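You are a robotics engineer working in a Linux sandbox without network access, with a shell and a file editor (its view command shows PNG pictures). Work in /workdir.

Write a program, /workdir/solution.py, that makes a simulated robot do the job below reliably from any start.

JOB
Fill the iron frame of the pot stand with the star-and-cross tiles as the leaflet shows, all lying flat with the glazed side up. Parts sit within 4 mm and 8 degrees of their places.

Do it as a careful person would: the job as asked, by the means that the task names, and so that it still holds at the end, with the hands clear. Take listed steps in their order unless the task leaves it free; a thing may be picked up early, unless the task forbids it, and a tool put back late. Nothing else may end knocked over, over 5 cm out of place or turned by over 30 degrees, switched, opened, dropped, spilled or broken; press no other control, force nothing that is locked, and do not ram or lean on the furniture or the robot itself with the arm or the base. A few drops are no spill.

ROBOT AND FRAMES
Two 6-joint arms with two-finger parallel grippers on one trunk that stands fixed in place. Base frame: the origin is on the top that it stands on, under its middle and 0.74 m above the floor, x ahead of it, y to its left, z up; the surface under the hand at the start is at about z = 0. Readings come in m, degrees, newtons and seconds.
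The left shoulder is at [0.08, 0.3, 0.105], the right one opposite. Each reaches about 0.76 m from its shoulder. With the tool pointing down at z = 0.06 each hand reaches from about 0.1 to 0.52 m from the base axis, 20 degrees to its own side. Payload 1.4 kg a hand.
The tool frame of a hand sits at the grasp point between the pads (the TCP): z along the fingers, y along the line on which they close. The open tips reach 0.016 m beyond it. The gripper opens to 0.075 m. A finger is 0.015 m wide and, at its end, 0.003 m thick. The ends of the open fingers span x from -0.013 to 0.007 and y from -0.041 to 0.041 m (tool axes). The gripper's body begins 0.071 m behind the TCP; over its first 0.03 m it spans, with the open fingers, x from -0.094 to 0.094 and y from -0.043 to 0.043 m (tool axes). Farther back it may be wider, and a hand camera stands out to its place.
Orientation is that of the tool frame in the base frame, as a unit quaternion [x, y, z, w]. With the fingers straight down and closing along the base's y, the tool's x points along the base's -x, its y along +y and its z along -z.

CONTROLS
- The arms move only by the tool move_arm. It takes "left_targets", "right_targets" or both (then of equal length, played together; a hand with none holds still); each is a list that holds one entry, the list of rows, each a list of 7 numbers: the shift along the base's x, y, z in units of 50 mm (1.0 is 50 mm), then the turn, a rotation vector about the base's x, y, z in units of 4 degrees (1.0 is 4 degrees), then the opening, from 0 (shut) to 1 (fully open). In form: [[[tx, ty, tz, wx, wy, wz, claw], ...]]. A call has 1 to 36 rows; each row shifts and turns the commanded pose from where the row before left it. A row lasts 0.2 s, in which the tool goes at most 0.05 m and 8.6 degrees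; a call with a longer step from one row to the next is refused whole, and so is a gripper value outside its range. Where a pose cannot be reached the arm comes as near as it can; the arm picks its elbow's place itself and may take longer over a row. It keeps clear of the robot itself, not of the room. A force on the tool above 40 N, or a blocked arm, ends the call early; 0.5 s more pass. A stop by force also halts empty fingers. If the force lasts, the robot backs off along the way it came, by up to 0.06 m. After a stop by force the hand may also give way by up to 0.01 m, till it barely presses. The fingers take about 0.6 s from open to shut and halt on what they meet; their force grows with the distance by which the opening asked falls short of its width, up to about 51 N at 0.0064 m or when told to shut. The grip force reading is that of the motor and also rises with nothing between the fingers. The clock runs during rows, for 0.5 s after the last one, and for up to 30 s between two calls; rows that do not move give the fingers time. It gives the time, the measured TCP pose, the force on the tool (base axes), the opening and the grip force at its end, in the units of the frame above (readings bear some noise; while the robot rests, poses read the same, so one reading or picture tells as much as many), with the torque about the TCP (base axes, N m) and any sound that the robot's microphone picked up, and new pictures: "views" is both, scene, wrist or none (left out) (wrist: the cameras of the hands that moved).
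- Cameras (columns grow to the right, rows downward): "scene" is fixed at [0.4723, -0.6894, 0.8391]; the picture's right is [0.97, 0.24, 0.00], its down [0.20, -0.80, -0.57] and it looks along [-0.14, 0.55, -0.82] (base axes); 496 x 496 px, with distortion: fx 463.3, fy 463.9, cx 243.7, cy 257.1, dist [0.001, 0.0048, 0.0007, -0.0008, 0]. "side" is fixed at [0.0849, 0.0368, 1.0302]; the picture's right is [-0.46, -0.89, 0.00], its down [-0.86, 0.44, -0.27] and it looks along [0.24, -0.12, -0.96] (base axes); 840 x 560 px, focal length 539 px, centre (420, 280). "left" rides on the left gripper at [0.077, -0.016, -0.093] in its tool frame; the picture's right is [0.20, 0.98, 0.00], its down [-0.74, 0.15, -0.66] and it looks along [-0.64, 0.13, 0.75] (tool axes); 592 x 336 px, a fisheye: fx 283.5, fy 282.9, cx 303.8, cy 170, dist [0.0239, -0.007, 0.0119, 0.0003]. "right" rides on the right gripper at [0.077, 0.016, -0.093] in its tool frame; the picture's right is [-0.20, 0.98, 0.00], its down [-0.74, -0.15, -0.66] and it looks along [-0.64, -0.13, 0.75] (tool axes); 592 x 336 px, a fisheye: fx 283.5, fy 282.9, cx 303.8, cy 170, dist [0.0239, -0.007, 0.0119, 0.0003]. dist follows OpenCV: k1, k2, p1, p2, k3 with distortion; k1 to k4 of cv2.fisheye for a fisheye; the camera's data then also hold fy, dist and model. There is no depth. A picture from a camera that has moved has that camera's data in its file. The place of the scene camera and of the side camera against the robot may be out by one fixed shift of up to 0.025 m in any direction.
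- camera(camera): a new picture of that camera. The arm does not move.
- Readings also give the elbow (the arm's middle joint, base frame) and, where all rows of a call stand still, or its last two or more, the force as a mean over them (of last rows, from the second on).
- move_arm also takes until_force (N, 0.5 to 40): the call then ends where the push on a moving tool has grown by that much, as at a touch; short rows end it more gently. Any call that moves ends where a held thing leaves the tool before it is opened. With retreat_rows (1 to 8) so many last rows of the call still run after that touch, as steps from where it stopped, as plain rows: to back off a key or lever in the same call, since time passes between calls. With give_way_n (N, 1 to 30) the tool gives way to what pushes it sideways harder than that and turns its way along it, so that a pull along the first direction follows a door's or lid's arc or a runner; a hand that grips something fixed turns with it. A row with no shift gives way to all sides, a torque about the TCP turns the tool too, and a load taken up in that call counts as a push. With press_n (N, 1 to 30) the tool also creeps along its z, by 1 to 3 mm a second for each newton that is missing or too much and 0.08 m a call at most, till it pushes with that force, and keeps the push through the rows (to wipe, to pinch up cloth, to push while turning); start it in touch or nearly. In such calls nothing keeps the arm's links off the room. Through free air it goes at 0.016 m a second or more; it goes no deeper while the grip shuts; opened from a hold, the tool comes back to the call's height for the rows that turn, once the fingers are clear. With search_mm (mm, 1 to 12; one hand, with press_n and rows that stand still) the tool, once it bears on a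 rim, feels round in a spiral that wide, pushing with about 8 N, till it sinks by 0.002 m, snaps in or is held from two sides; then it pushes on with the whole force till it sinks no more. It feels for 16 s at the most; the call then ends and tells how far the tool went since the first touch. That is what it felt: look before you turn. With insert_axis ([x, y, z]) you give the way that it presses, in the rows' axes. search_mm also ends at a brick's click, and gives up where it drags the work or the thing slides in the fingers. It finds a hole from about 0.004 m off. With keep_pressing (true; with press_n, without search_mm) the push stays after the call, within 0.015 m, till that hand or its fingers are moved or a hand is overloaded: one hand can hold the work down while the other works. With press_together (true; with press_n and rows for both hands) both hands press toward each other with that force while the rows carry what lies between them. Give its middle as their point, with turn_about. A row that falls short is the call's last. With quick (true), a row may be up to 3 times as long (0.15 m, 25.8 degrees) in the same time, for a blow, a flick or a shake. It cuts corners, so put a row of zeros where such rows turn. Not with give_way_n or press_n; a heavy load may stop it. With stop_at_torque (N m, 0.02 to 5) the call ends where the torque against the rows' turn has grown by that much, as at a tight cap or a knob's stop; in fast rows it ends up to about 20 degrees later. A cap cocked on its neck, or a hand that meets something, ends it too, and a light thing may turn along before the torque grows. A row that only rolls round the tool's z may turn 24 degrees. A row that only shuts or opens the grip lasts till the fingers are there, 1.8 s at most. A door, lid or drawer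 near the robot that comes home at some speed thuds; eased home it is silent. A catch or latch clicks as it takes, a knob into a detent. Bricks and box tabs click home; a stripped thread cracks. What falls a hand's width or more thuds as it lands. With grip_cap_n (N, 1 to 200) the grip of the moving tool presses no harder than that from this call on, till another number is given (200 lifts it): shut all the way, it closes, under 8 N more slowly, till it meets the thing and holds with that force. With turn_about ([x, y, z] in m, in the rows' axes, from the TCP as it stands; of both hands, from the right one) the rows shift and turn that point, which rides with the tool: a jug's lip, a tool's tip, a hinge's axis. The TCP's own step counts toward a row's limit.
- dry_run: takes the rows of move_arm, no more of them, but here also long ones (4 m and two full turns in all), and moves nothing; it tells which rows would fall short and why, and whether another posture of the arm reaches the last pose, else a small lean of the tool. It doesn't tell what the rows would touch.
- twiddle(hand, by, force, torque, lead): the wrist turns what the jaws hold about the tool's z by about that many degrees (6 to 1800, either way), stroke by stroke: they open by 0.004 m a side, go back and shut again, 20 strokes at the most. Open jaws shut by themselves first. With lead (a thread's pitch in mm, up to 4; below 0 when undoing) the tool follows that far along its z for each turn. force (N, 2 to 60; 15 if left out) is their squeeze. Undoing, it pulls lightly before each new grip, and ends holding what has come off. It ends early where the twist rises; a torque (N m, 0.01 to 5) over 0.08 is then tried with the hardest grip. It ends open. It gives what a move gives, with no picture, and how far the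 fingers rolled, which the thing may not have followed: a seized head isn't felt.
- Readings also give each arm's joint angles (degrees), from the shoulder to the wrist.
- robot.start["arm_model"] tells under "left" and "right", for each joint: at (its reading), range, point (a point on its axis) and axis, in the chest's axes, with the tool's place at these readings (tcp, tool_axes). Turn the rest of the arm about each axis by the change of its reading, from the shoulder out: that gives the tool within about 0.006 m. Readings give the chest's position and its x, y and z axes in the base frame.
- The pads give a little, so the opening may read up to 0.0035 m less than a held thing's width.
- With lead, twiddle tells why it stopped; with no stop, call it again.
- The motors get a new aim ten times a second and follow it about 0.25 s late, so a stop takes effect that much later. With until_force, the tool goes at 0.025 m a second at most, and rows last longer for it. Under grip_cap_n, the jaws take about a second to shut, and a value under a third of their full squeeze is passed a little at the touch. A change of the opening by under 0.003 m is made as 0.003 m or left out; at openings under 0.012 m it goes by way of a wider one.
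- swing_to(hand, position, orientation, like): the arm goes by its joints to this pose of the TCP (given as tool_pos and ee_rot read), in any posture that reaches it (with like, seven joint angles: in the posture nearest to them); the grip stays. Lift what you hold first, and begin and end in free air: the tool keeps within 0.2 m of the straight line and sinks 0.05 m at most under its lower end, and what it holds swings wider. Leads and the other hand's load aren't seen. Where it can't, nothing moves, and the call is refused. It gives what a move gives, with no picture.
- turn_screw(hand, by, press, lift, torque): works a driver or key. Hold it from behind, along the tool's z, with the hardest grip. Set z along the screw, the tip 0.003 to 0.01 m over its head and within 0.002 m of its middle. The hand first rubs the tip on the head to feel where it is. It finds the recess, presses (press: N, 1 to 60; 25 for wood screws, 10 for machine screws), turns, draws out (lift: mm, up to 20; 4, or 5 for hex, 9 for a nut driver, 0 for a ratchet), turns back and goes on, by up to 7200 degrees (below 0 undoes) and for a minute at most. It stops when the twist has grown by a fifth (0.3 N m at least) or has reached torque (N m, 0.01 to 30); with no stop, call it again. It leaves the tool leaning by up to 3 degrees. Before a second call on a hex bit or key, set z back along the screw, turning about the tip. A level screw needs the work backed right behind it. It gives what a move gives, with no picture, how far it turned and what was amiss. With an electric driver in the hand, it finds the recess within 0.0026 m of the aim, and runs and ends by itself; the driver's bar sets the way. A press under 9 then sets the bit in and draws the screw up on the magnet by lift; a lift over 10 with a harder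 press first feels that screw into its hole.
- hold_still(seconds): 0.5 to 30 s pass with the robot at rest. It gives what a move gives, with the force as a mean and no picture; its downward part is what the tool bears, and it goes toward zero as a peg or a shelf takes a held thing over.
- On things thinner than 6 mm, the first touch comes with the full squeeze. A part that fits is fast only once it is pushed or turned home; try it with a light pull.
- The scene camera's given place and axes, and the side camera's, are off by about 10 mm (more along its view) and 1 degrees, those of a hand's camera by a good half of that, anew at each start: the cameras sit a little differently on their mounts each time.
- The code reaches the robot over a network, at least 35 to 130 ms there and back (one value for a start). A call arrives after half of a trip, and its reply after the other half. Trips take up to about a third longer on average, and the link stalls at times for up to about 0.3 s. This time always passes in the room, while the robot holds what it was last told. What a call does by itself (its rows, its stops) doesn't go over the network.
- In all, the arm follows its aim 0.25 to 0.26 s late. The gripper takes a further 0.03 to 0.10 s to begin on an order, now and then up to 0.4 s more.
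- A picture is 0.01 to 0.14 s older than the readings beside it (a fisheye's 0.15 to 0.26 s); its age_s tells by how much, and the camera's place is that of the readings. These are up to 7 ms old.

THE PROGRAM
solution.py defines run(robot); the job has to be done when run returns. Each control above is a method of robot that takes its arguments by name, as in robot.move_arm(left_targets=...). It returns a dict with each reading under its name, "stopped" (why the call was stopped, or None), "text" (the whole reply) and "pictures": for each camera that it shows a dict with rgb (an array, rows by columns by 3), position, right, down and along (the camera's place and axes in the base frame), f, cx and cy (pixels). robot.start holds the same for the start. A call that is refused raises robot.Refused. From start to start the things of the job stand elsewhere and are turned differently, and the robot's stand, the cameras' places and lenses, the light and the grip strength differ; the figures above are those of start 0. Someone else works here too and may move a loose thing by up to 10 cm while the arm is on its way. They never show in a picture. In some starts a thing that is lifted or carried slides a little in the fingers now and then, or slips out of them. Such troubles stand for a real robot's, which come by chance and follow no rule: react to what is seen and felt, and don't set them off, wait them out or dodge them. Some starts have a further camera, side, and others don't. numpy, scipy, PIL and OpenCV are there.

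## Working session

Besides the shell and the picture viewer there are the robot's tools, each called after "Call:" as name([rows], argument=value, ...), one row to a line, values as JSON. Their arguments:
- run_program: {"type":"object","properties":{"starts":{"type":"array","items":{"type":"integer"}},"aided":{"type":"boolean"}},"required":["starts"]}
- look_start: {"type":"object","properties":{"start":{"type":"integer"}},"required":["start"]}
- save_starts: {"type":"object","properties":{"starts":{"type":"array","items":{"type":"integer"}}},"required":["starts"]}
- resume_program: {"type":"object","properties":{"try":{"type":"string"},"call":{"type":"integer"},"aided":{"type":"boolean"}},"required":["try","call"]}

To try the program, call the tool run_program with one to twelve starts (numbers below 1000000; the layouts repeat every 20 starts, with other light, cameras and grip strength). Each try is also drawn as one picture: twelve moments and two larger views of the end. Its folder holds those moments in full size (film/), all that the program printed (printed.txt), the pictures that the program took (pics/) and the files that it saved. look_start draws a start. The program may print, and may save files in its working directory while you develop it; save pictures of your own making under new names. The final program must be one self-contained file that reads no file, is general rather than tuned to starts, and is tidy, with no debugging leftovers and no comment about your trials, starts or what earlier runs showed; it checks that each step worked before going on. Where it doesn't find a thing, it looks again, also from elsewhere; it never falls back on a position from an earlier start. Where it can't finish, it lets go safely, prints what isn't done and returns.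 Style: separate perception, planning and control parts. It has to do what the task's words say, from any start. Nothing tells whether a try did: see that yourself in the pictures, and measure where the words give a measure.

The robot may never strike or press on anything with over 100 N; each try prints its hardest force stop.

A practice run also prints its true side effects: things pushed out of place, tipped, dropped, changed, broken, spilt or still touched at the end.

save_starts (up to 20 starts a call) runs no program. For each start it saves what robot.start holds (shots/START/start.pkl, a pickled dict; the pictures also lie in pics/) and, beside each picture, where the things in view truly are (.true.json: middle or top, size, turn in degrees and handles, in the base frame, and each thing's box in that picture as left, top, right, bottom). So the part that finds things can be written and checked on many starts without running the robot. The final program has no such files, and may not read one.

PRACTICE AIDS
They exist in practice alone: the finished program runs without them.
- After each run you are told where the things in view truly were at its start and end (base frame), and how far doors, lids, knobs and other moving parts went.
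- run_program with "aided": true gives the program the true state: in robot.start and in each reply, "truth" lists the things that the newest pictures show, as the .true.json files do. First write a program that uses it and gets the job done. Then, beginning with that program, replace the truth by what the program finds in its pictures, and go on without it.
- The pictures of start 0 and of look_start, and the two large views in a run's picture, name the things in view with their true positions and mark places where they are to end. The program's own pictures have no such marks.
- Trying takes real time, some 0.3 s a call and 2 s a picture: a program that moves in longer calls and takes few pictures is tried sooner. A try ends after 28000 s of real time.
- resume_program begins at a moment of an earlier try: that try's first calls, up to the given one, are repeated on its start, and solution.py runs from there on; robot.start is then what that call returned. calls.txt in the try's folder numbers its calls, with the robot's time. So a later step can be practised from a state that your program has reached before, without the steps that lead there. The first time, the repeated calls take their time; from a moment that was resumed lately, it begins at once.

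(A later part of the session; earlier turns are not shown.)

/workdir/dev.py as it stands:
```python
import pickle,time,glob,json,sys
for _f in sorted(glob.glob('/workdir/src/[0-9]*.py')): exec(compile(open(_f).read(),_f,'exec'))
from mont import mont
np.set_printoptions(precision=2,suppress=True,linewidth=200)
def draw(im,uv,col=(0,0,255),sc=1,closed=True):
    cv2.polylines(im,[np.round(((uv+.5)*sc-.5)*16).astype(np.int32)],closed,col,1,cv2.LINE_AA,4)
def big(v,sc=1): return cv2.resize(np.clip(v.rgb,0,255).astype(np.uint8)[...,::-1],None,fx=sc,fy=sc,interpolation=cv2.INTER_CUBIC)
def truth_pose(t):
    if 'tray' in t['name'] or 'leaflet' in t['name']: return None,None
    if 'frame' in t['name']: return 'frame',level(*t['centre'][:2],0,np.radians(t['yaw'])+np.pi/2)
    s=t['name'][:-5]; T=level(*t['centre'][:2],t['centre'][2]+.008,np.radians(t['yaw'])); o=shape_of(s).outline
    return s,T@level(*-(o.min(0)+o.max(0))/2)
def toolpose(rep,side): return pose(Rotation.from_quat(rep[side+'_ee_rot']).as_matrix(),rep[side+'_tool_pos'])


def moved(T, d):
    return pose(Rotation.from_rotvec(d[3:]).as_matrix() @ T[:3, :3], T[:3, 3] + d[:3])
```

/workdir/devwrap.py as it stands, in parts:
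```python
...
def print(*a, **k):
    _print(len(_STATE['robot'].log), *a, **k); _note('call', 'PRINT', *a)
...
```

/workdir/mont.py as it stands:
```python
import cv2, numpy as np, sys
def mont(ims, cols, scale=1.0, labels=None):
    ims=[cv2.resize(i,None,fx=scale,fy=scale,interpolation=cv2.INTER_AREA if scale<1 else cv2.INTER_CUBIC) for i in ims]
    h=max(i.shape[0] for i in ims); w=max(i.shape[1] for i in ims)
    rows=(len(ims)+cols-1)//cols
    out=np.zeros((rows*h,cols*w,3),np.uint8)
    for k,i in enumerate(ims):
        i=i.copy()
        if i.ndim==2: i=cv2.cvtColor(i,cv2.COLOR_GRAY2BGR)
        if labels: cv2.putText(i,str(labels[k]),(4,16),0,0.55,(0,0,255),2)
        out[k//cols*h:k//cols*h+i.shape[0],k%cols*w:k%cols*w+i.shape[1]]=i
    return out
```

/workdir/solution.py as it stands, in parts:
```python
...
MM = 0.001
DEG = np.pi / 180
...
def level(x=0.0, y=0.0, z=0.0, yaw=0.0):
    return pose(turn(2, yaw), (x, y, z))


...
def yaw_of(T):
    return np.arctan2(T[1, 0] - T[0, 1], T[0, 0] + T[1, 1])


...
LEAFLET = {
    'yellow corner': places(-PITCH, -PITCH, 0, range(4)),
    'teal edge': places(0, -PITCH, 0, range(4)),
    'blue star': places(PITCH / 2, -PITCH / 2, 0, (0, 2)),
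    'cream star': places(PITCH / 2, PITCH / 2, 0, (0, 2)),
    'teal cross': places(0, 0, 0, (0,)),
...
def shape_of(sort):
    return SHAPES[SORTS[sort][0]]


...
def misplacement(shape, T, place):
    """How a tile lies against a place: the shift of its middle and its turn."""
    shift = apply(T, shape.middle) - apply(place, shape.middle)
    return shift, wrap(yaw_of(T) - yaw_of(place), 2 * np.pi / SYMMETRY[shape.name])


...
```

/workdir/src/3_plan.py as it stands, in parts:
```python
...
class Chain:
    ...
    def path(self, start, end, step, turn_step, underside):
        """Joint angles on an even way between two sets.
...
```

Call:
run_program(starts=[1008,2009,3010,4011,5012,6013,7014,8015,9016,10017,11018,12019], aided=false)

```text
start 1008: the program ran to its end; ended at 1313 s after 830 calls; force stops 0; side effects: none; picture: runs/015_start1008/film.png
truly, at the start (base frame, m): iron tile frame middle [0.42, -0.218, 0.009], turned -75.0 degrees; teal edge tile middle [0.273, -0.451, 0.014], turned -94.0 degrees; yellow corner tile middle [0.344, -0.574, 0.014], turned -96.0 degrees; cream star tile middle [0.423, 0.115, 0.014], turned -98.0 degrees; teal edge tile middle [0.342, -0.449, 0.014], turned -87.0 degrees; yellow corner tile middle [0.416, -0.57, 0.014], turned -81.0 degrees; yellow corner tile middle [0.482, -0.573, 0.014], turned -90.0 degrees; teal edge tile middle [0.411, -0.451, 0.014], turned -92.0 degrees; blue star tile middle [0.408, -0.024, 0.014], turned -91.0 degrees; blue star tile middle [0.248, 0.134, 0.014], turned -105.0 degrees; teal edge tile middle [0.48, -0.448, 0.014], turned -85.0 degrees; cream star tile middle [0.233, -0.005, 0.014], turned -84.0 degrees; yellow corner tile middle [0.279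, -0.571, 0.014], turned -86.0 degrees; teal cross tile middle [0.328, 0.055, 0.014], turned -91.0 degrees; edge tile tray middle [0.375, -0.5, 0.007], turned -90.0 degrees; star tile tray middle [0.328, 0.055, 0.007], turned -96.0 degrees
truly, at the end (base frame, m): iron tile frame middle [0.42, -0.218, 0.009], turned -75.0 degrees; teal edge tile middle [0.404, -0.165, 0.015], turned -165.0 degrees; yellow corner tile middle [0.459, -0.151, 0.015], turned -165.0 degrees; cream star tile middle [0.393, -0.264, 0.015], turned 14.0 degrees; teal edge tile middle [0.436, -0.271, 0.015], turned 15.0 degrees; yellow corner tile middle [0.487, -0.258, 0.015], turned 103.0 degrees; yellow corner tile middle [0.352, -0.179, 0.015], turned -75.0 degrees; teal edge tile middle [0.366, -0.232, 0.015], turned -75.0 degrees; blue star tile middle [0.465, -0.245, 0.015], turned -166.0 degrees; blue star tile middle [0.375, -0.194, 0.015], turned 104.0 degrees; teal edge tile middle [0.473, -0.205, 0.015], turned 105.0 degrees; cream star tile middle [0.446, -0.173, 0.015], turned 15.0 degrees; yellow corner tile middle [0.38, -0.286, 0.015], turned 15.0 degrees; teal cross tile middle [0.419, -0.22, 0.015], turned -74.0 degrees; edge tile tray middle [0.375, -0.5, 0.007], turned -90.0 degrees; pot stand leaflet middle [0.647, -0.22, 0.133], turned -90.0 degrees
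Setback: the blue star tile is not where it was.
All tiles lie flat in their places.

start 2009: the program ran to its end; ended at 1170 s after 800 calls; force stops 0; side effects: none; picture: runs/015_start2009/film.png
truly, at the start (base frame, m): iron tile frame middle [0.42, -0.263, 0.009], turned -90.0 degrees; teal edge tile middle [0.273, -0.451, 0.014], turned -94.0 degrees; yellow corner tile middle [0.344, -0.574, 0.014], turned -96.0 degrees; cream star tile middle [0.439, 0.096, 0.014], turned -100.0 degrees; teal edge tile middle [0.342, -0.449, 0.014], turned -87.0 degrees; yellow corner tile middle [0.416, -0.57, 0.014], turned -81.0 degrees; yellow corner tile middle [0.482, -0.573, 0.014], turned -90.0 degrees; teal edge tile middle [0.411, -0.451, 0.014], turned -92.0 degrees; blue star tile middle [0.419, -0.043, 0.014], turned -93.0 degrees; blue star tile middle [0.264, 0.121, 0.014], turned -107.0 degrees; teal edge tile middle [0.48, -0.448, 0.014], turned -85.0 degrees; cream star tile middle [0.245, -0.018, 0.014], turned -86.0 degrees; yellow corner tile middle [0.279, -0.571, 0.014], turned -86.0 degrees; teal cross tile middle [0.342, 0.039, 0.014], turned -93.0 degrees; edge tile tray middle [0.375, -0.5, 0.007], turned -90.0 degrees; star tile tray middle [0.342, 0.039, 0.007], turned -98.0 degrees
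truly, at the end (base frame, m): iron tile frame middle [0.42, -0.263, 0.009], turned -90.0 degrees; teal edge tile middle [0.365, -0.263, 0.015], turned -90.0 degrees; yellow corner tile middle [0.472, -0.208, 0.015], turned -179.0 degrees; cream star tile middle [0.383, -0.301, 0.015], turned 91.0 degrees; teal edge tile middle [0.421, -0.319, 0.015], turned 0.0 degrees; yellow corner tile middle [0.365, -0.319, 0.015], turned 0.0 degrees; yellow corner tile middle [0.364, -0.209, 0.015], turned -90.0 degrees; teal edge tile middle [0.475, -0.264, 0.015], turned 90.0 degrees; blue star tile middle [0.457, -0.3, 0.015], turned -135.0 degrees; blue star tile middle [0.382, -0.227, 0.015], turned 135.0 degrees; teal edge tile middle [0.418, -0.208, 0.015], turned -180.0 degrees; cream star tile middle [0.455, -0.226, 0.015], turned 1.0 degrees; yellow corner tile middle [0.475, -0.318, 0.015], turned 90.0 degrees; teal cross tile middle [0.418, -0.265, 0.015], turned -89.0 degrees; edge tile tray middle [0.375, -0.5, 0.007], turned -90.0 degrees; star tile tray middle [0.342, 0.039, 0.007], turned -98.0 degrees
All tiles lie flat in their places.

start 3010: the program ran to its end; ended at 1320 s after 902 calls; force stops 0; side effects: none; picture: runs/015_start3010/film.png
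truly, at the start (base frame, m): iron tile frame middle [0.416, -0.144, 0.009], turned -78.0 degrees; teal edge tile middle [0.266, -0.349, 0.014], turned -100.0 degrees; yellow corner tile middle [0.324, -0.479, 0.014], turned -102.0 degrees; cream star tile middle [0.411, 0.212, 0.014], turned -85.0 degrees; teal edge tile middle [0.335, -0.354, 0.014], turned -93.0 degrees; yellow corner tile middle [0.397, -0.481, 0.014], turned -87.0 degrees; yellow corner tile middle [0.461, -0.491, 0.014], turned -96.0 degrees; teal edge tile middle [0.403, -0.362, 0.014], turned -98.0 degrees; blue star tile middle [0.43, 0.073, 0.014], turned -78.0 degrees; blue star tile middle [0.237, 0.189, 0.014], turned -92.0 degrees; teal edge tile middle [0.472, -0.367, 0.014], turned -91.0 degrees; cream star tile middle [0.255, 0.05, 0.014], turned -71.0 degrees; yellow corner tile middle [0.26, -0.469, 0.014], turned -92.0 degrees; teal cross tile middle [0.333, 0.131, 0.014], turned -78.0 degrees; star tile tray middle [0.333, 0.131, 0.007], turned -83.0 degrees; edge tile tray middle [0.363, -0.408, 0.007], turned -96.0 degrees
truly, at the end (base frame, m): iron tile frame middle [0.416, -0.143, 0.009], turned -78.0 degrees; teal edge tile middle [0.362, -0.155, 0.015], turned -78.0 degrees; yellow corner tile middle [0.373, -0.209, 0.015], turned 12.0 degrees; cream star tile middle [0.443, -0.1, 0.015], turned 57.0 degrees; teal edge tile middle [0.404, -0.09, 0.015], turned -168.0 degrees; yellow corner tile middle [0.35, -0.1, 0.015], turned -78.0 degrees; yellow corner tile middle [0.481, -0.187, 0.015], turned 102.0 degrees; teal edge tile middle [0.429, -0.197, 0.015], turned 12.0 degrees; blue star tile middle [0.372, -0.114, 0.015], turned 57.0 degrees; blue star tile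 middle [0.46, -0.171, 0.015], turned -121.0 degrees; teal edge tile middle [0.47, -0.132, 0.015], turned 102.0 degrees; cream star tile middle [0.387, -0.187, 0.015], turned 57.0 degrees; yellow corner tile middle [0.459, -0.078, 0.015], turned -168.0 degrees; teal cross tile middle [0.415, -0.145, 0.015], turned -79.0 degrees; edge tile tray middle [0.363, -0.408, 0.007], turned -96.0 degrees; star tile tray middle [0.333, 0.131, 0.007], turned -83.0 degrees
Setback: the teal edge tile is not where it was.
All tiles lie flat in their places.

start 4011: the program ran to its end; ended at 1272 s after 806 calls; force stops 0; side effects: none; picture: runs/015_start4011/film.png
truly, at the start (base frame, m): iron tile frame middle [0.318, -0.193, 0.009], turned -85.0 degrees; teal edge tile middle [0.214, -0.453, 0.014], turned -96.0 degrees; yellow corner tile middle [0.281, -0.579, 0.014], turned -98.0 degrees; cream star tile middle [0.4, 0.136, 0.014], turned -96.0 degrees; teal edge tile middle [0.283, -0.453, 0.014], turned -89.0 degrees; yellow corner tile middle [0.353, -0.577, 0.014], turned -83.0 degrees; yellow corner tile middle [0.419, -0.582, 0.014], turned -92.0 degrees; teal edge tile middle [0.352, -0.457, 0.014], turned -94.0 degrees; blue star tile middle [0.391, -0.004, 0.014], turned -89.0 degrees; blue star tile middle [0.224, 0.147, 0.014], turned -103.0 degrees; teal edge tile middle [0.421, -0.458, 0.014], turned -87.0 degrees; cream star tile middle [0.215, 0.007, 0.014], turned -82.0 degrees; yellow corner tile middle [0.216, -0.573, 0.014], turned -88.0 degrees; teal cross tile middle [0.307, 0.071, 0.014], turned -89.0 degrees; edge tile tray middle [0.315, -0.506, 0.007], turned -92.0 degrees; star tile tray middle [0.307, 0.071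, 0.007], turned -94.0 degrees
truly, at the end (base frame, m): iron tile frame middle [0.318, -0.193, 0.009], turned -85.0 degrees; teal edge tile middle [0.263, -0.196, 0.015], turned -85.0 degrees; yellow corner tile middle [0.258, -0.142, 0.015], turned -85.0 degrees; cream star tile middle [0.352, -0.153, 0.015], turned -176.0 degrees; teal edge tile middle [0.324, -0.247, 0.015], turned 5.0 degrees; yellow corner tile middle [0.369, -0.133, 0.015], turned -175.0 degrees; yellow corner tile middle [0.377, -0.243, 0.015], turned 94.0 degrees; teal edge tile middle [0.313, -0.138, 0.015], turned -176.0 degrees; blue star tile middle [0.358, -0.226, 0.015], turned -173.0 degrees; blue star tile middle [0.278, -0.159, 0.015], turned -175.0 degrees; teal edge tile middle [0.372, -0.188, 0.015], turned 95.0 degrees; cream star tile middle [0.285, -0.233, 0.015], turned -175.0 degrees; yellow corner tile middle [0.267, -0.252, 0.015], turned 5.0 degrees; teal cross tile middle [0.317, -0.194, 0.015], turned -85.0 degrees; edge tile tray middle [0.315, -0.506, 0.007], turned -92.0 degrees; pot stand leaflet middle [0.597, -0.22, 0.133], turned -90.0 degrees
All tiles lie flat in their places.

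start 5012: the program ran to its end; ended at 1266 s after 841 calls; force stops 0; side effects: none; picture: runs/015_start5012/film.png
truly, at the start (base frame, m): iron tile frame middle [0.437, -0.207, 0.009], turned -99.0 degrees; teal edge tile middle [0.271, -0.45, 0.014], turned -94.0 degrees; yellow corner tile middle [0.342, -0.573, 0.014], turned -96.0 degrees; cream star tile middle [0.463, 0.13, 0.014], turned -92.0 degrees; teal edge tile middle [0.34, -0.448, 0.014], turned -87.0 degrees; yellow corner tile middle [0.414, -0.568, 0.014], turned -81.0 degrees; yellow corner tile middle [0.48, -0.571, 0.014], turned -90.0 degrees; teal edge tile middle [0.409, -0.449, 0.014], turned -92.0 degrees; blue star tile middle [0.463, -0.01, 0.014], turned -85.0 degrees; blue star tile middle [0.287, 0.13, 0.014], turned -99.0 degrees; teal edge tile middle [0.478, -0.447, 0.014], turned -85.0 degrees; cream star tile middle [0.287, -0.01, 0.014], turned -78.0 degrees; yellow corner tile middle [0.277, -0.57, 0.014], turned -86.0 degrees; teal cross tile middle [0.375, 0.06, 0.014], turned -85.0 degrees; edge tile tray middle [0.373, -0.499, 0.007], turned -90.0 degrees; star tile tray middle [0.375, 0.06, 0.007], turned -90.0 degrees
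truly, at the end (base frame, m): iron tile frame middle [0.437, -0.207, 0.009], turned -99.0 degrees; teal edge tile middle [0.383, -0.198, 0.015], turned -98.0 degrees; yellow corner tile middle [0.374, -0.253, 0.015], turned -9.0 degrees; cream star tile middle [0.48, -0.176, 0.015], turned -100.0 degrees; teal edge tile middle [0.431, -0.262, 0.015], turned -9.0 degrees; yellow corner tile middle [0.484, -0.27, 0.015], turned 81.0 degrees; yellow corner tile middle [0.391, -0.145, 0.015], turned -98.0 degrees; teal edge tile middle [0.445, -0.153, 0.015], turned 172.0 degrees; blue star tile middle [0.407, -0.166, 0.015], turned 126.0 degrees; blue star tile middle [0.468, -0.25, 0.015], turned -144.0 degrees; teal edge tile middle [0.491, -0.218, 0.015], turned 82.0 degrees; cream star tile middle [0.395, -0.238, 0.015], turned 37.0 degrees; yellow corner tile middle [0.5, -0.161, 0.015], turned 171.0 degrees; teal cross tile middle [0.437, -0.207, 0.015], turned -99.0 degrees; edge tile tray middle [0.373, -0.499, 0.007], turned -90.0 degrees; pot stand leaflet middle [0.647, -0.22, 0.133], turned -90.0 degrees
All tiles lie flat in their places.

start 6013: the program ran to its end; ended at 1558 s after 897 calls; force stops 0; side effects: none; picture: runs/015_start6013/film.png
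truly, at the start (base frame, m): iron tile frame middle [0.406, -0.131, 0.009], turned -92.0 degrees; teal edge tile middle [0.273, -0.401, 0.014], turned -94.0 degrees; yellow corner tile middle [0.344, -0.524, 0.014], turned -96.0 degrees; cream star tile middle [0.452, 0.19, 0.014], turned -89.0 degrees; teal edge tile middle [0.342, -0.399, 0.014], turned -87.0 degrees; yellow corner tile middle [0.416, -0.52, 0.014], turned -81.0 degrees; yellow corner tile middle [0.482, -0.523, 0.014], turned -90.0 degrees; teal edge tile middle [0.411, -0.401, 0.014], turned -92.0 degrees; blue star tile middle [0.459, 0.05, 0.014], turned -82.0 degrees; blue star tile middle [0.276, 0.182, 0.014], turned -96.0 degrees; teal edge tile middle [0.48, -0.398, 0.014], turned -85.0 degrees; cream star tile middle [0.283, 0.042, 0.014], turned -75.0 degrees; yellow corner tile middle [0.279, -0.521, 0.014], turned -86.0 degrees; teal cross tile middle [0.367, 0.116, 0.014], turned -82.0 degrees; star tile tray middle [0.367, 0.116, 0.007], turned -87.0 degrees; edge tile tray middle [0.375, -0.45, 0.007], turned -90.0 degrees
truly, at the end (base frame, m): iron tile frame middle [0.406, -0.131, 0.009], turned -92.0 degrees; teal edge tile middle [0.351, -0.127, 0.015], turned -92.0 degrees; yellow corner tile middle [0.349, -0.183, 0.015], turned -2.0 degrees; cream star tile middle [0.445, -0.096, 0.015], turned -48.0 degrees; teal edge tile middle [0.405, -0.186, 0.015], turned -3.0 degrees; yellow corner tile middle [0.459, -0.188, 0.015], turned 88.0 degrees; yellow corner tile middle [0.353, -0.074, 0.015], turned -92.0 degrees; teal edge tile middle [0.408, -0.076, 0.015], turned 177.0 degrees; blue star tile middle [0.442, -0.169, 0.015], turned 133.0 degrees; blue star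 tile middle [0.371, -0.092, 0.015], turned 177.0 degrees; teal edge tile middle [0.461, -0.135, 0.015], turned 88.0 degrees; cream star tile middle [0.369, -0.166, 0.015], turned 88.0 degrees; yellow corner tile middle [0.464, -0.078, 0.015], turned 178.0 degrees; teal cross tile middle [0.408, -0.131, 0.015], turned 177.0 degrees; edge tile tray middle [0.375, -0.45, 0.007], turned -90.0 degrees; star tile tray middle [0.367, 0.116, 0.007], turned -87.0 degrees
Setback: stopped in row 16 (right hand): the held thing left the tool; the commanded pose is now the measured one.
Setback: the teal edge tile is not where it was.
Setback: stopped in row 7 (right hand): the held thing left the tool; the commanded pose is now the measured one.
All tiles lie flat in their places.

start 7014: the program ran to its end; ended at 1110 s after 695 calls; force stops 0; side effects: none; picture: runs/015_start7014/film.png
truly, at the start (base frame, m): iron tile frame middle [0.312, -0.21, 0.009], turned -64.0 degrees; teal edge tile middle [0.219, -0.448, 0.014], turned -98.0 degrees; yellow corner tile middle [0.281, -0.576, 0.014], turned -100.0 degrees; cream star tile middle [0.394, 0.131, 0.014], turned -92.0 degrees; teal edge tile middle [0.288, -0.451, 0.014], turned -91.0 degrees; yellow corner tile middle [0.354, -0.576, 0.014], turned -85.0 degrees; yellow corner tile middle [0.419, -0.584, 0.014], turned -94.0 degrees; teal edge tile middle [0.357, -0.457, 0.014], turned -96.0 degrees; blue star tile middle [0.395, -0.009, 0.014], turned -85.0 degrees; blue star tile middle [0.218, 0.131, 0.014], turned -99.0 degrees; teal edge tile middle [0.426, -0.46, 0.014], turned -89.0 degrees; cream star tile middle [0.219, -0.009, 0.014], turned -78.0 degrees; yellow corner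 tile middle [0.216, -0.568, 0.014], turned -90.0 degrees; teal cross tile middle [0.306, 0.061, 0.014], turned -85.0 degrees; edge tile tray middle [0.318, -0.504, 0.007], turned -94.0 degrees; star tile tray middle [0.306, 0.061, 0.007], turned -90.0 degrees
truly, at the end (base frame, m): iron tile frame middle [0.312, -0.21, 0.009], turned -64.0 degrees; teal edge tile middle [0.262, -0.234, 0.015], turned -64.0 degrees; yellow corner tile middle [0.337, -0.136, 0.015], turned -154.0 degrees; cream star tile middle [0.329, -0.16, 0.015], turned -155.0 degrees; teal edge tile middle [0.338, -0.258, 0.015], turned 26.0 degrees; yellow corner tile middle [0.238, -0.184, 0.015], turned -64.0 degrees; yellow corner tile middle [0.385, -0.234, 0.015], turned 116.0 degrees; teal edge tile middle [0.286, -0.161, 0.015], turned -154.0 degrees; blue star tile middle [0.36, -0.226, 0.015], turned 162.0 degrees; blue star tile middle [0.262, -0.194, 0.015], turned 27.0 degrees; teal edge tile middle [0.362, -0.186, 0.015], turned 116.0 degrees; cream star tile middle [0.294, -0.258, 0.015], turned -154.0 degrees; yellow corner tile middle [0.286, -0.283, 0.015], turned 26.0 degrees; teal cross tile middle [0.311, -0.211, 0.015], turned -64.0 degrees; edge tile tray middle [0.318, -0.504, 0.007], turned -94.0 degrees; pot stand leaflet middle [0.597, -0.22, 0.133], turned -90.0 degrees
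Setback: the blue star tile is not where it was.
All tiles lie flat in their places.

start 8015: the program ran to its end; ended at 1354 s after 849 calls; force stops 0; side effects: none; picture: runs/015_start8015/film.png
truly, at the start (base frame, m): iron tile frame middle [0.378, -0.119, 0.009], turned -86.0 degrees; teal edge tile middle [0.254, -0.354, 0.014], turned -94.0 degrees; yellow corner tile middle [0.326, -0.476, 0.014], turned -96.0 degrees; cream star tile middle [0.417, 0.239, 0.014], turned -85.0 degrees; teal edge tile middle [0.323, -0.351, 0.014], turned -87.0 degrees; yellow corner tile middle [0.398, -0.471, 0.014], turned -81.0 degrees; yellow corner tile middle [0.464, -0.474, 0.014], turned -90.0 degrees; teal edge tile middle [0.392, -0.352, 0.014], turned -92.0 degrees; blue star tile middle [0.433, 0.1, 0.014], turned -78.0 degrees; blue star tile middle [0.242, 0.219, 0.014], turned -92.0 degrees; teal edge tile middle [0.461, -0.35, 0.014], turned -85.0 degrees; cream star tile middle [0.258, 0.08, 0.014], turned -71.0 degrees; yellow corner tile middle [0.261, -0.474, 0.014], turned -86.0 degrees; teal cross tile middle [0.338, 0.159, 0.014], turned -78.0 degrees; edge tile tray middle [0.357, -0.402, 0.007], turned -90.0 degrees; star tile tray middle [0.338, 0.159, 0.007], turned -83.0 degrees
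truly, at the end (base frame, m): iron tile frame middle [0.378, -0.119, 0.009], turned -86.0 degrees; teal edge tile middle [0.385, -0.174, 0.015], turned 4.0 degrees; yellow corner tile middle [0.319, -0.068, 0.015], turned -86.0 degrees; cream star tile middle [0.413, -0.079, 0.015], turned -42.0 degrees; teal edge tile middle [0.324, -0.122, 0.015], turned -85.0 degrees; yellow corner tile middle [0.327, -0.178, 0.015], turned 5.0 degrees; yellow corner tile middle [0.438, -0.17, 0.015], turned 94.0 degrees; teal edge tile middle [0.373, -0.064, 0.015], turned -176.0 degrees; blue star tile middle [0.418, -0.153, 0.015], turned -175.0 degrees; blue star tile middle [0.338, -0.085, 0.015], turned 3.0 degrees; teal edge tile middle [0.433, -0.117, 0.015], turned 95.0 degrees; cream star tile middle [0.345, -0.159, 0.015], turned -176.0 degrees; yellow corner tile middle [0.429, -0.059, 0.015], turned -176.0 degrees; teal cross tile middle [0.38, -0.119, 0.015], turned -175.0 degrees; edge tile tray middle [0.357, -0.402, 0.007], turned -90.0 degrees; star tile tray middle [0.338, 0.159, 0.007], turned -83.0 degrees
Setback: the teal edge tile is not where it was.
All tiles lie flat in their places.

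start 9016: the program ran to its end; ended at 1571 s after 1037 calls; force stops 0; side effects: none; picture: runs/015_start9016/film.png
truly, at the start (base frame, m): iron tile frame middle [0.374, -0.09, 0.009], turned -92.0 degrees; teal edge tile middle [0.268, -0.342, 0.014], turned -100.0 degrees; yellow corner tile middle [0.327, -0.472, 0.014], turned -102.0 degrees; cream star tile middle [0.458, 0.239, 0.014], turned -93.0 degrees; teal edge tile middle [0.337, -0.347, 0.014], turned -93.0 degrees; yellow corner tile middle [0.399, -0.474, 0.014], turned -87.0 degrees; yellow corner tile middle [0.464, -0.484, 0.014], turned -96.0 degrees; teal edge tile middle [0.406, -0.355, 0.014], turned -98.0 degrees; blue star tile middle [0.455, 0.099, 0.014], turned -86.0 degrees; blue star tile middle [0.282, 0.242, 0.014], turned -100.0 degrees; teal edge tile middle [0.474, -0.36, 0.014], turned -91.0 degrees; cream star tile middle [0.279, 0.102, 0.014], turned -79.0 degrees; yellow corner tile middle [0.262, -0.462, 0.014], turned -92.0 degrees; teal cross tile middle [0.368, 0.17, 0.014], turned -86.0 degrees; star tile tray middle [0.368, 0.17, 0.007], turned -91.0 degrees; edge tile tray middle [0.365, -0.401, 0.007], turned -96.0 degrees
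truly, at the end (base frame, m): iron tile frame middle [0.374, -0.09, 0.009], turned -92.0 degrees; teal edge tile middle [0.319, -0.087, 0.015], turned -92.0 degrees; yellow corner tile middle [0.317, -0.143, 0.015], turned -2.0 degrees; cream star tile middle [0.336, -0.125, 0.015], turned 179.0 degrees; teal edge tile middle [0.376, -0.035, 0.015], turned 179.0 degrees; yellow corner tile middle [0.321, -0.033, 0.015], turned -92.0 degrees; yellow corner tile middle [0.428, -0.146, 0.015], turned 88.0 degrees; teal edge tile middle [0.375, -0.144, 0.015], turned -2.0 degrees; blue star tile middle [0.339, -0.051, 0.015], turned 88.0 degrees; blue star tile middle [0.41, -0.128, 0.015], turned -47.0 degrees; teal edge tile middle [0.429, -0.094, 0.015], turned 88.0 degrees; cream star tile middle [0.413, -0.055, 0.015], turned 87.0 degrees; yellow corner tile middle [0.431, -0.036, 0.015], turned 178.0 degrees; teal cross tile middle [0.374, -0.088, 0.015], turned 178.0 degrees; edge tile tray middle [0.365, -0.401, 0.007], turned -96.0 degrees; star tile tray middle [0.368, 0.17, 0.007], turned -91.0 degrees
All tiles lie flat in their places.

start 10017: the program ran to its end; ended at 1239 s after 832 calls; force stops 0; side effects: none; picture: runs/015_start10017/film.png
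truly, at the start (base frame, m): iron tile frame middle [0.357, -0.225, 0.009], turned -67.0 degrees; teal edge tile middle [0.227, -0.45, 0.014], turned -94.0 degrees; yellow corner tile middle [0.298, -0.573, 0.014], turned -96.0 degrees; cream star tile middle [0.356, 0.127, 0.014], turned -88.0 degrees; teal edge tile middle [0.296, -0.448, 0.014], turned -87.0 degrees; yellow corner tile middle [0.37, -0.568, 0.014], turned -81.0 degrees; yellow corner tile middle [0.436, -0.571, 0.014], turned -90.0 degrees; teal edge tile middle [0.365, -0.449, 0.014], turned -92.0 degrees; blue star tile middle [0.367, -0.013, 0.014], turned -81.0 degrees; blue star tile middle [0.181, 0.113, 0.014], turned -95.0 degrees; teal edge tile middle [0.434, -0.447, 0.014], turned -85.0 degrees; cream star tile middle [0.191, -0.026, 0.014], turned -74.0 degrees; yellow corner tile middle [0.233, -0.57, 0.014], turned -86.0 degrees; teal cross tile middle [0.274, 0.05, 0.014], turned -81.0 degrees; edge tile tray middle [0.329, -0.499, 0.007], turned -90.0 degrees; star tile tray middle [0.274, 0.05, 0.007], turned -86.0 degrees
truly, at the end (base frame, m): iron tile frame middle [0.357, -0.225, 0.009], turned -67.0 degrees; teal edge tile middle [0.305, -0.245, 0.015], turned -67.0 degrees; yellow corner tile middle [0.429, -0.255, 0.015], turned 113.0 degrees; cream star tile middle [0.376, -0.176, 0.015], turned -114.0 degrees; teal edge tile middle [0.38, -0.275, 0.015], turned 23.0 degrees; yellow corner tile middle [0.284, -0.196, 0.015], turned -67.0 degrees; yellow corner tile middle [0.386, -0.152, 0.015], turned -157.0 degrees; teal edge tile middle [0.335, -0.175, 0.015], turned -158.0 degrees; blue star tile middle [0.405, -0.245, 0.015], turned 158.0 degrees; blue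 star tile middle [0.308, -0.205, 0.015], turned 21.0 degrees; teal edge tile middle [0.408, -0.205, 0.015], turned 113.0 degrees; cream star tile middle [0.337, -0.273, 0.015], turned -156.0 degrees; yellow corner tile middle [0.327, -0.297, 0.015], turned 23.0 degrees; teal cross tile middle [0.357, -0.226, 0.015], turned -67.0 degrees; edge tile tray middle [0.329, -0.499, 0.007], turned -90.0 degrees; pot stand leaflet middle [0.597, -0.22, 0.133], turned -90.0 degrees
All tiles lie flat in their places.

start 11018: the program ran to its end; ended at 1213 s after 792 calls; force stops 0; side effects: none; picture: runs/015_start11018/film.png
truly, at the start (base frame, m): iron tile frame middle [0.38, -0.12, 0.009], turned -79.0 degrees; teal edge tile middle [0.254, -0.346, 0.014], turned -95.0 degrees; yellow corner tile middle [0.323, -0.47, 0.014], turned -97.0 degrees; cream star tile middle [0.406, 0.215, 0.014], turned -89.0 degrees; teal edge tile middle [0.323, -0.345, 0.014], turned -88.0 degrees; yellow corner tile middle [0.395, -0.467, 0.014], turned -82.0 degrees; yellow corner tile middle [0.461, -0.471, 0.014], turned -91.0 degrees; teal edge tile middle [0.392, -0.348, 0.014], turned -93.0 degrees; blue star tile middle [0.414, 0.075, 0.014], turned -82.0 degrees; blue star tile middle [0.23, 0.205, 0.014], turned -96.0 degrees; teal edge tile middle [0.461, -0.347, 0.014], turned -86.0 degrees; cream star tile middle [0.238, 0.066, 0.014], turned -75.0 degrees; yellow corner tile middle [0.258, -0.467, 0.014], turned -87.0 degrees; teal cross tile middle [0.322, 0.14, 0.014], turned -82.0 degrees; star tile tray middle [0.322, 0.14, 0.007], turned -87.0 degrees; edge tile tray middle [0.355, -0.397, 0.007], turned -91.0 degrees
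truly, at the end (base frame, m): iron tile frame middle [0.38, -0.12, 0.009], turned -79.0 degrees; teal edge tile middle [0.368, -0.067, 0.015], turned -169.0 degrees; yellow corner tile middle [0.423, -0.055, 0.015], turned -169.0 degrees; cream star tile middle [0.409, -0.077, 0.015], turned -125.0 degrees; teal edge tile middle [0.393, -0.174, 0.015], turned 11.0 degrees; yellow corner tile middle [0.315, -0.077, 0.015], turned -79.0 degrees; yellow corner tile middle [0.445, -0.164, 0.015], turned 101.0 degrees; teal edge tile middle [0.326, -0.13, 0.015], turned -78.0 degrees; blue star tile middle [0.423, -0.149, 0.015], turned -123.0 degrees; blue star tile middle [0.337, -0.091, 0.015], turned 55.0 degrees; teal edge tile middle [0.434, -0.111, 0.015], turned 101.0 degrees; cream star tile middle [0.351, -0.162, 0.015], turned 56.0 degrees; yellow corner tile middle [0.336, -0.184, 0.015], turned 11.0 degrees; teal cross tile middle [0.378, -0.121, 0.015], turned -169.0 degrees; edge tile tray middle [0.355, -0.397, 0.007], turned -91.0 degrees; star tile tray middle [0.322, 0.14, 0.007], turned -87.0 degrees
Setback: the teal edge tile is not where it was.
All tiles lie flat in their places.

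start 12019: the program ran to its end; ended at 1300 s after 856 calls; force stops 0; side effects: none; picture: runs/015_start12019/film.png
truly, at the start (base frame, m): iron tile frame middle [0.367, -0.121, 0.009], turned -122.0 degrees; teal edge tile middle [0.273, -0.351, 0.014], turned -94.0 degrees; yellow corner tile middle [0.344, -0.474, 0.014], turned -96.0 degrees; cream star tile middle [0.423, 0.233, 0.014], turned -97.0 degrees; teal edge tile middle [0.342, -0.349, 0.014], turned -87.0 degrees; yellow corner tile middle [0.416, -0.47, 0.014], turned -81.0 degrees; yellow corner tile middle [0.482, -0.473, 0.014], turned -90.0 degrees; teal edge tile middle [0.411, -0.351, 0.014], turned -92.0 degrees; blue star tile middle [0.411, 0.094, 0.014], turned -90.0 degrees; blue star tile middle [0.248, 0.248, 0.014], turned -104.0 degrees; teal edge tile middle [0.48, -0.348, 0.014], turned -85.0 degrees; cream star tile middle [0.236, 0.109, 0.014], turned -83.0 degrees; yellow corner tile middle [0.279, -0.471, 0.014], turned -86.0 degrees; teal cross tile middle [0.33, 0.171, 0.014], turned -90.0 degrees; edge tile tray middle [0.375, -0.4, 0.007], turned -90.0 degrees; star tile tray middle [0.33, 0.171, 0.007], turned -95.0 degrees
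truly, at the end (base frame, m): iron tile frame middle [0.367, -0.121, 0.009], turned -122.0 degrees; teal edge tile middle [0.397, -0.075, 0.015], turned 148.0 degrees; yellow corner tile middle [0.385, -0.197, 0.015], turned 57.0 degrees; cream star tile middle [0.316, -0.132, 0.015], turned -125.0 degrees; teal edge tile middle [0.321, -0.09, 0.015], turned -122.0 degrees; yellow corner tile middle [0.291, -0.138, 0.015], turned -32.0 degrees; yellow corner tile middle [0.35, -0.045, 0.015], turned -122.0 degrees; teal edge tile middle [0.339, -0.168, 0.015], turned -32.0 degrees; blue star tile middle [0.378, -0.171, 0.015], turned 13.0 degrees; blue star tile middle [0.356, -0.07, 0.015], turned -80.0 degrees; teal edge tile middle [0.413, -0.152, 0.015], turned 58.0 degrees; cream star tile middle [0.418, -0.11, 0.015], turned 55.0 degrees; yellow corner tile middle [0.444, -0.104, 0.015], turned 148.0 degrees; teal cross tile middle [0.367, -0.121, 0.015], turned -123.0 degrees; edge tile tray middle [0.375, -0.4, 0.007], turned -90.0 degrees; star tile tray middle [0.33, 0.171, 0.007], turned -95.0 degrees
Setback: the teal cross tile is not where it was.
All tiles lie flat in their places.
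```

```bash
cd /workdir && cp solution.py solution_final_015.py && grep -n -A12 'def truth_pose' dev.py; cat > end015.txt <<'E'
1008 f 420 -218 -75 e 404 -165 -165 y 459 -151 -165 c 393 -264 14 e 436 -271 15 y 487 -258 103 y 352 -179 -75 e 366 -232 -75 b 465 -245 -166 b 375 -194 104 e 473 -205 105 c 446 -173 15 y 380 -286 15 x 419 -220 -74
2009 f 420 -263 -90 e 365 -263 -90 y 472 -208 -179 c 383 -301 91 e 421 -319 0 y 365 -319 0 y 364 -209 -90 e 475 -264 90 b 457 -300 -135 b 382 -227 135 e 418 -208 -180 c 455 -226 1 y 475 -318 90 x 418 -265 -89
3010 f 416 -143 -78 e 362 -155 -78 y 373 -209 12 c 443 -100 57 e 404 -90 -168 y 350 -100 -78 y 481 -187 102 e 429 -197 12 b 372 -114 57 b 460 -171 -121 e 470 -132 102 c 387 -187 57 y 459 -78 -168 x 415 -145 -79
4011 f 318 -193 -85 e 263 -196 -85 y 258 -142 -85 c 352 -153 -176 e 324 -247 5 y 369 -133 -175 y 377 -243 94 e 313 -138 -176 b 358 -226 -173 b 278 -159 -175 e 372 -188 95 c 285 -233 -175 y 267 -252 5 x 317 -194 -85
5012 f 437 -207 -99 e 383 -198 -98 y 374 -253 -9 c 480 -176 -100 e 431 -262 -9 y 484 -270 81 y 391 -145 -98 e 445 -153 172 b 407 -166 126 b 468 -250 -144 e 491 -218 82 c 395 -238 37 y 500 -161 171 x 437 -207 -99
6013 f 406 -131 -92 e 351 -127 -92 y 349 -183 -2 c 445 -96 -48 e 405 -186 -3 y 459 -188 88 y 353 -74 -92 e 408 -76 177 b 442 -169 133 b 371 -92 177 e 461 -135 88 c 369 -166 88 y 464 -78 178 x 408 -131 177
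7014 f 312 -210 -64 e 262 -234 -64 y 337 -136 -154 c 329 -160 -155 e 338 -258 26 y 238 -184 -64 y 385 -234 116 e 286 -161 -154 b 360 -226 162 b 262 -194 27 e 362 -186 116 c 294 -258 -154 y 286 -283 26 x 311 -211 -64
8015 f 378 -119 -86 e 385 -174 4 y 319 -68 -86 c 413 -79 -42 e 324 -122 -85 y 327 -178 5 y 438 -170 94 e 373 -64 -176 b 418 -153 -175 b 338 -85 3 e 433 -117 95 c 345 -159 -176 y 429 -59 -176 x 380 -119 -175
9016 f 374 -90 -92 e 319 -87 -92 y 317 -143 -2 c 336 -125 179 e 376 -35 179 y 321 -33 -92 y 428 -146 88 e 375 -144 -2 b 339 -51 88 b 410 -128 -47 e 429 -94 88 c 413 -55 87 y 431 -36 178 x 374 -88 178
10017 f 357 -225 -67 e 305 -245 -67 y 429 -255 113 c 376 -176 -114 e 380 -275 23 y 284 -196 -67 y 386 -152 -157 e 335 -175 -158 b 405 -245 158 b 308 -205 21 e 408 -205 113 c 337 -273 -156 y 327 -297 23 x 357 -226 -67
11018 f 380 -120 -79 e 368 -67 -169 y 423 -55 -169 c 409 -77 -125 e 393 -174 11 y 315 -77 -79 y 445 -164 101 e 326 -130 -78 b 423 -149 -123 b 337 -91 55 e 434 -111 101 c 351 -162 56 y 336 -184 11 x 378 -121 -169
12019 f 367 -121 -122 e 397 -75 148 y 385 -197 57 c 316 -132 -125 e 321 -90 -122 y 291 -138 -32 y 350 -45 -122 e 339 -168 -32 b 378 -171 13 b 356 -70 -80 e 413 -152 58 c 418 -110 55 y 444 -104 148 x 367 -121 -123
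E
cat > chk.py <<'E'
from ev import *
N={'f':('iron tile frame',.009),'e':('teal edge tile',.015),'y':('yellow corner tile',.015),'c':('cream star tile',.015),'b':('blue star tile',.015),'x':('teal cross tile',.015)}
for line in open(sys.argv[1]):
    w=line.split(); tr=[]
    for k,x,y,a in zip(*[iter(w[1:])]*4):
        tr.append(truth_pose(dict(name=N[k][0],centre=[int(x)*MM,int(y)*MM,N[k][1]],yaw=float(a),tilt=0,foot_top_z=[0.007,0.023])))
    F=tr[0][1]; F=F@level(yaw=-round(yaw_of(F)/(np.pi/2))*np.pi/2); e=[]; used=set()
    for k,T in tr[1:]:
        ms=[misplacement(shape_of(k),inv(F)@T,pl) for pl in LEAFLET[k]]; i=int(np.argmin([norm(m[0]) for m in ms])); used.add((k,i))
        e.append((norm(ms[i][0][:2])*1e3,abs(ms[i][1])/DEG))
    e=np.array(e); print(w[0],'places filled',len(used),'within limits',(e<(4,8)).all(1).sum(),'worst mm/deg',e.max(0).round(1))
E
python chk.py end015.txt
```

```text
8:def truth_pose(t):
9-    if 'tray' in t['name'] or 'leaflet' in t['name']: return None,None
10-    if 'frame' in t['name']: return 'frame',level(*t['centre'][:2],0,np.radians(t['yaw'])+np.pi/2)
11-    s=t['name'][:-5]; T=level(*t['centre'][:2],t['centre'][2]+.008,np.radians(t['yaw'])); o=shape_of(s).outline
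12-    return s,T@level(*-(o.min(0)+o.max(0))/2)
13-def toolpose(rep,side): return pose(Rotation.from_quat(rep[side+'_ee_rot']).as_matrix(),rep[side+'_tool_pos'])
14-
15-
16-def moved(T, d):
17-    return pose(Rotation.from_rotvec(d[3:]).as_matrix() @ T[:3, :3], T[:3, 3] + d[:3])
1008 places filled 13 within limits 13 worst mm/deg [2.2 2. ]
2009 places filled 13 within limits 13 worst mm/deg [2.6 1. ]
3010 places filled 13 within limits 13 worst mm/deg [2.3 2. ]
4011 places filled 13 within limits 13 worst mm/deg [2. 2.]
5012 places filled 13 within limits 13 worst mm/deg [2.9 1. ]
6013 places filled 13 within limits 13 worst mm/deg [2.3 1. ]
7014 places filled 13 within limits 13 worst mm/deg [2.4 1. ]
8015 places filled 13 within limits 13 worst mm/deg [3.4 1. ]
9016 places filled 13 within limits 13 worst mm/deg [2.9 1. ]
10017 places filled 13 within limits 13 worst mm/deg [2.5 2. ]
11018 places filled 13 within limits 13 worst mm/deg [2.8 1. ]
12019 places filled 13 within limits 13 worst mm/deg [2.3 3. ]
```

View /workdir/runs/015_start6013/film.png

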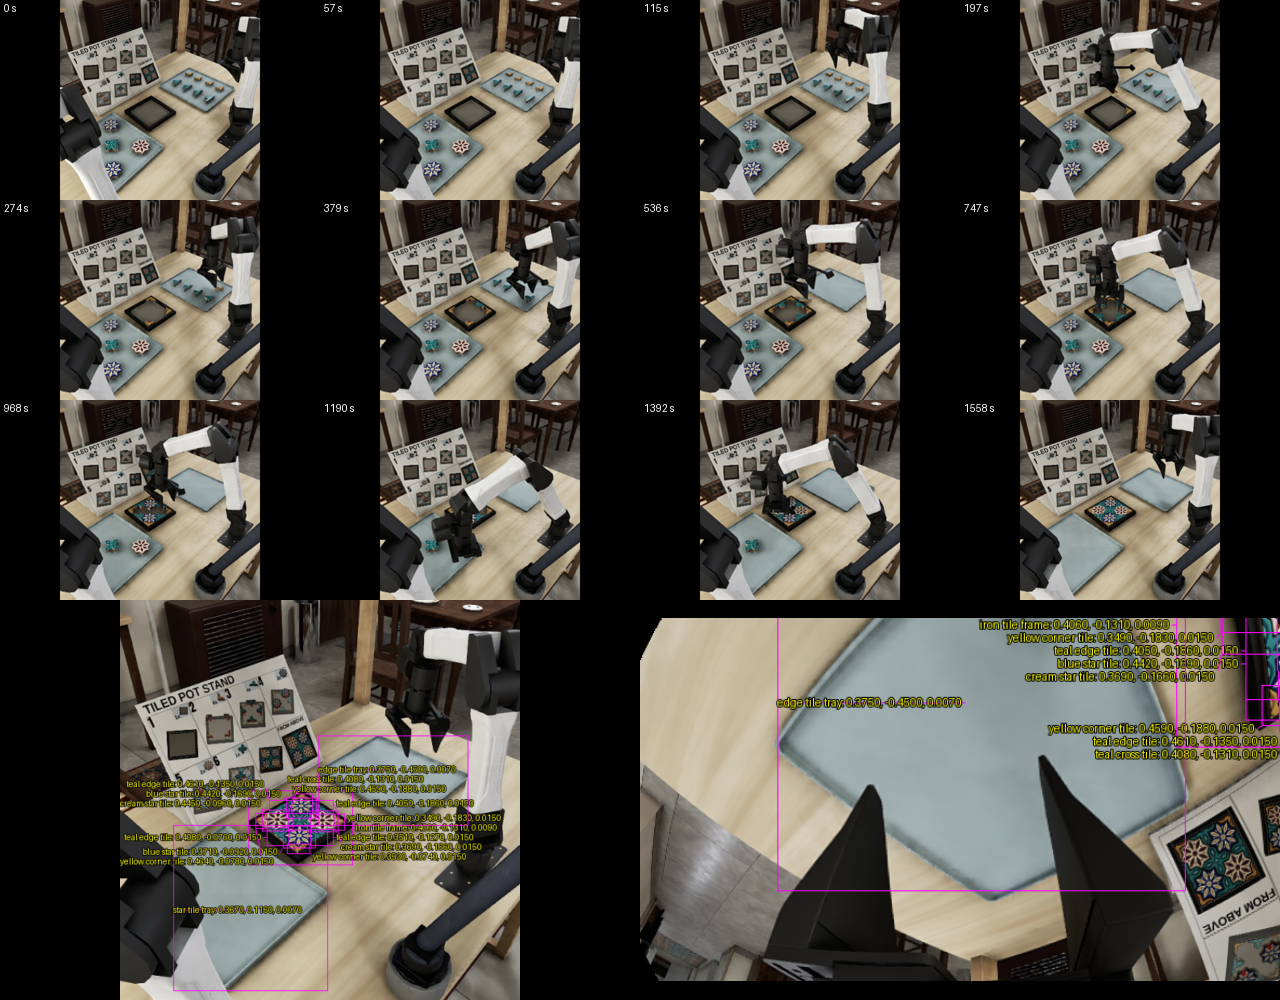

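```bash
cd /workdir && ls runs/015_start6013/pics | tail -4; python - <<'E'
from ev import *
import os
ims=[]
for n in [1008,2009,3010,4011,5012,6013,7014,8015,9016,10017,11018,12019]:
    f=sorted(glob.glob('runs/015_start%d/film/*.png'%n))[-1]; im=cv2.imread(f)
    hsv=cv2.cvtColor(im,cv2.COLOR_BGR2HSV); m=((abs(hsv[...,0].astype(int)-92)<12)&(hsv[...,1]>110)&(hsv[...,2]>45)).astype(np.float32)
    y,x=np.unravel_index(cv2.GaussianBlur(m,(0,0),18).argmax(),m.shape); r=int(0.17*min(im.shape[:2]))
    c=cv2.resize(cv2.getRectSubPix(im,(2*r,2*r),(float(x),float(y))),(300,300),interpolation=cv2.INTER_CUBIC); cv2.putText(c,str(n),(4,18),0,.6,(0,0,255),2); ims.append(c)
cv2.imwrite('v/a.png',mont(ims,4))
E
cmp solution.py runs/015_start6013/solution.py && echo same_program
```

```text
951_right.json
951_right.png
954_right.json
954_right.png
same_program
```

View /workdir/v/a.png

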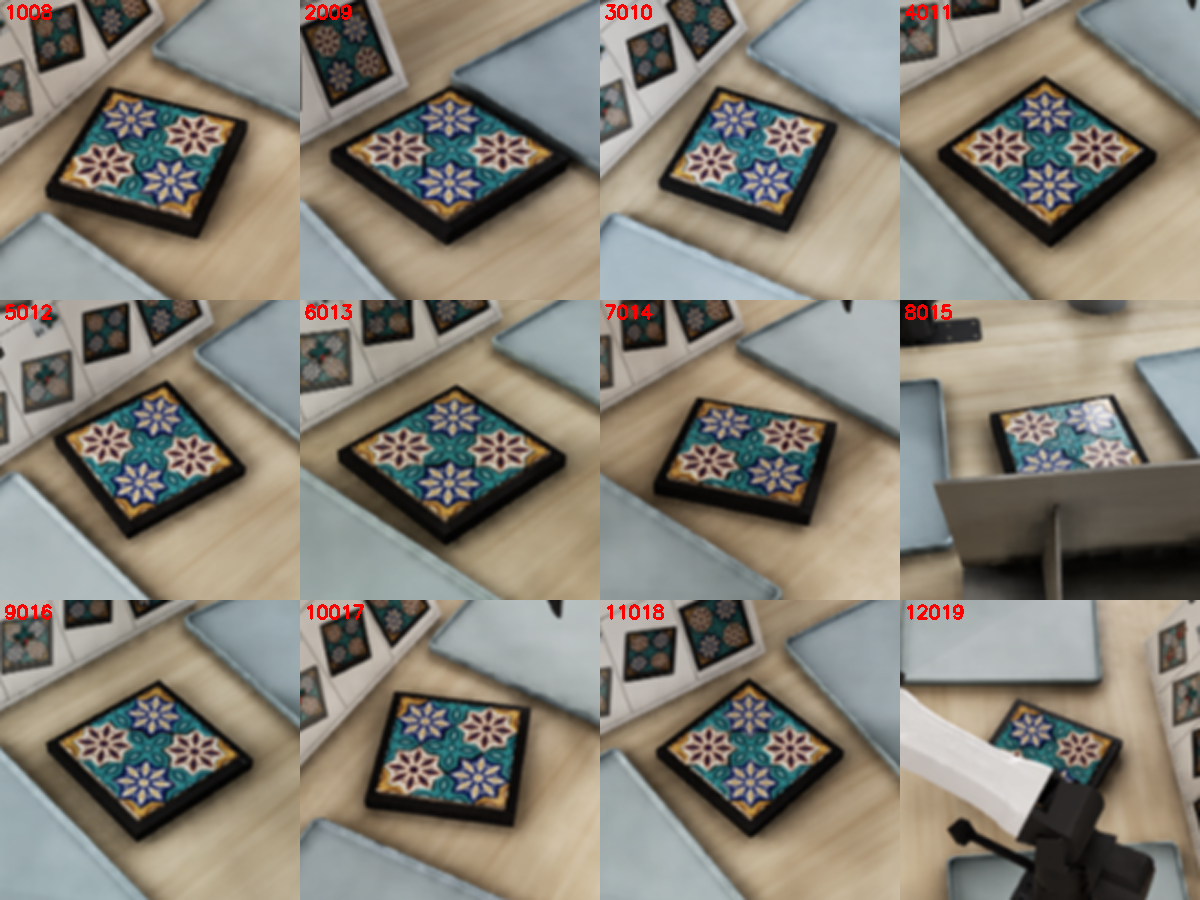

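```bash
cd /workdir && python - <<'E'
from ev import *
import os
ims=[]
for n in (8015,12019):
    fs=sorted(glob.glob('runs/015_start%d/pics/*.png'%n),key=lambda f:int(os.path.basename(f).split('_')[0]))[-2:]
    for f in fs:
        im=cv2.imread(f); cv2.putText(im,'%d %s'%(n,os.path.basename(f)),(4,18),0,.6,(0,0,255),2); ims.append(im)
cv2.imwrite('v/a.png',mont(ims,2))
E
grep -c 'not where it was' runs/015_start*/printed.txt
```

```text
runs/015_start10017/printed.txt:0
runs/015_start1008/printed.txt:1
runs/015_start11018/printed.txt:1
runs/015_start12019/printed.txt:1
runs/015_start2009/printed.txt:0
runs/015_start3010/printed.txt:1
runs/015_start4011/printed.txt:0
runs/015_start5012/printed.txt:0
runs/015_start6013/printed.txt:1
runs/015_start7014/printed.txt:1
runs/015_start8015/printed.txt:1
runs/015_start9016/printed.txt:0
```

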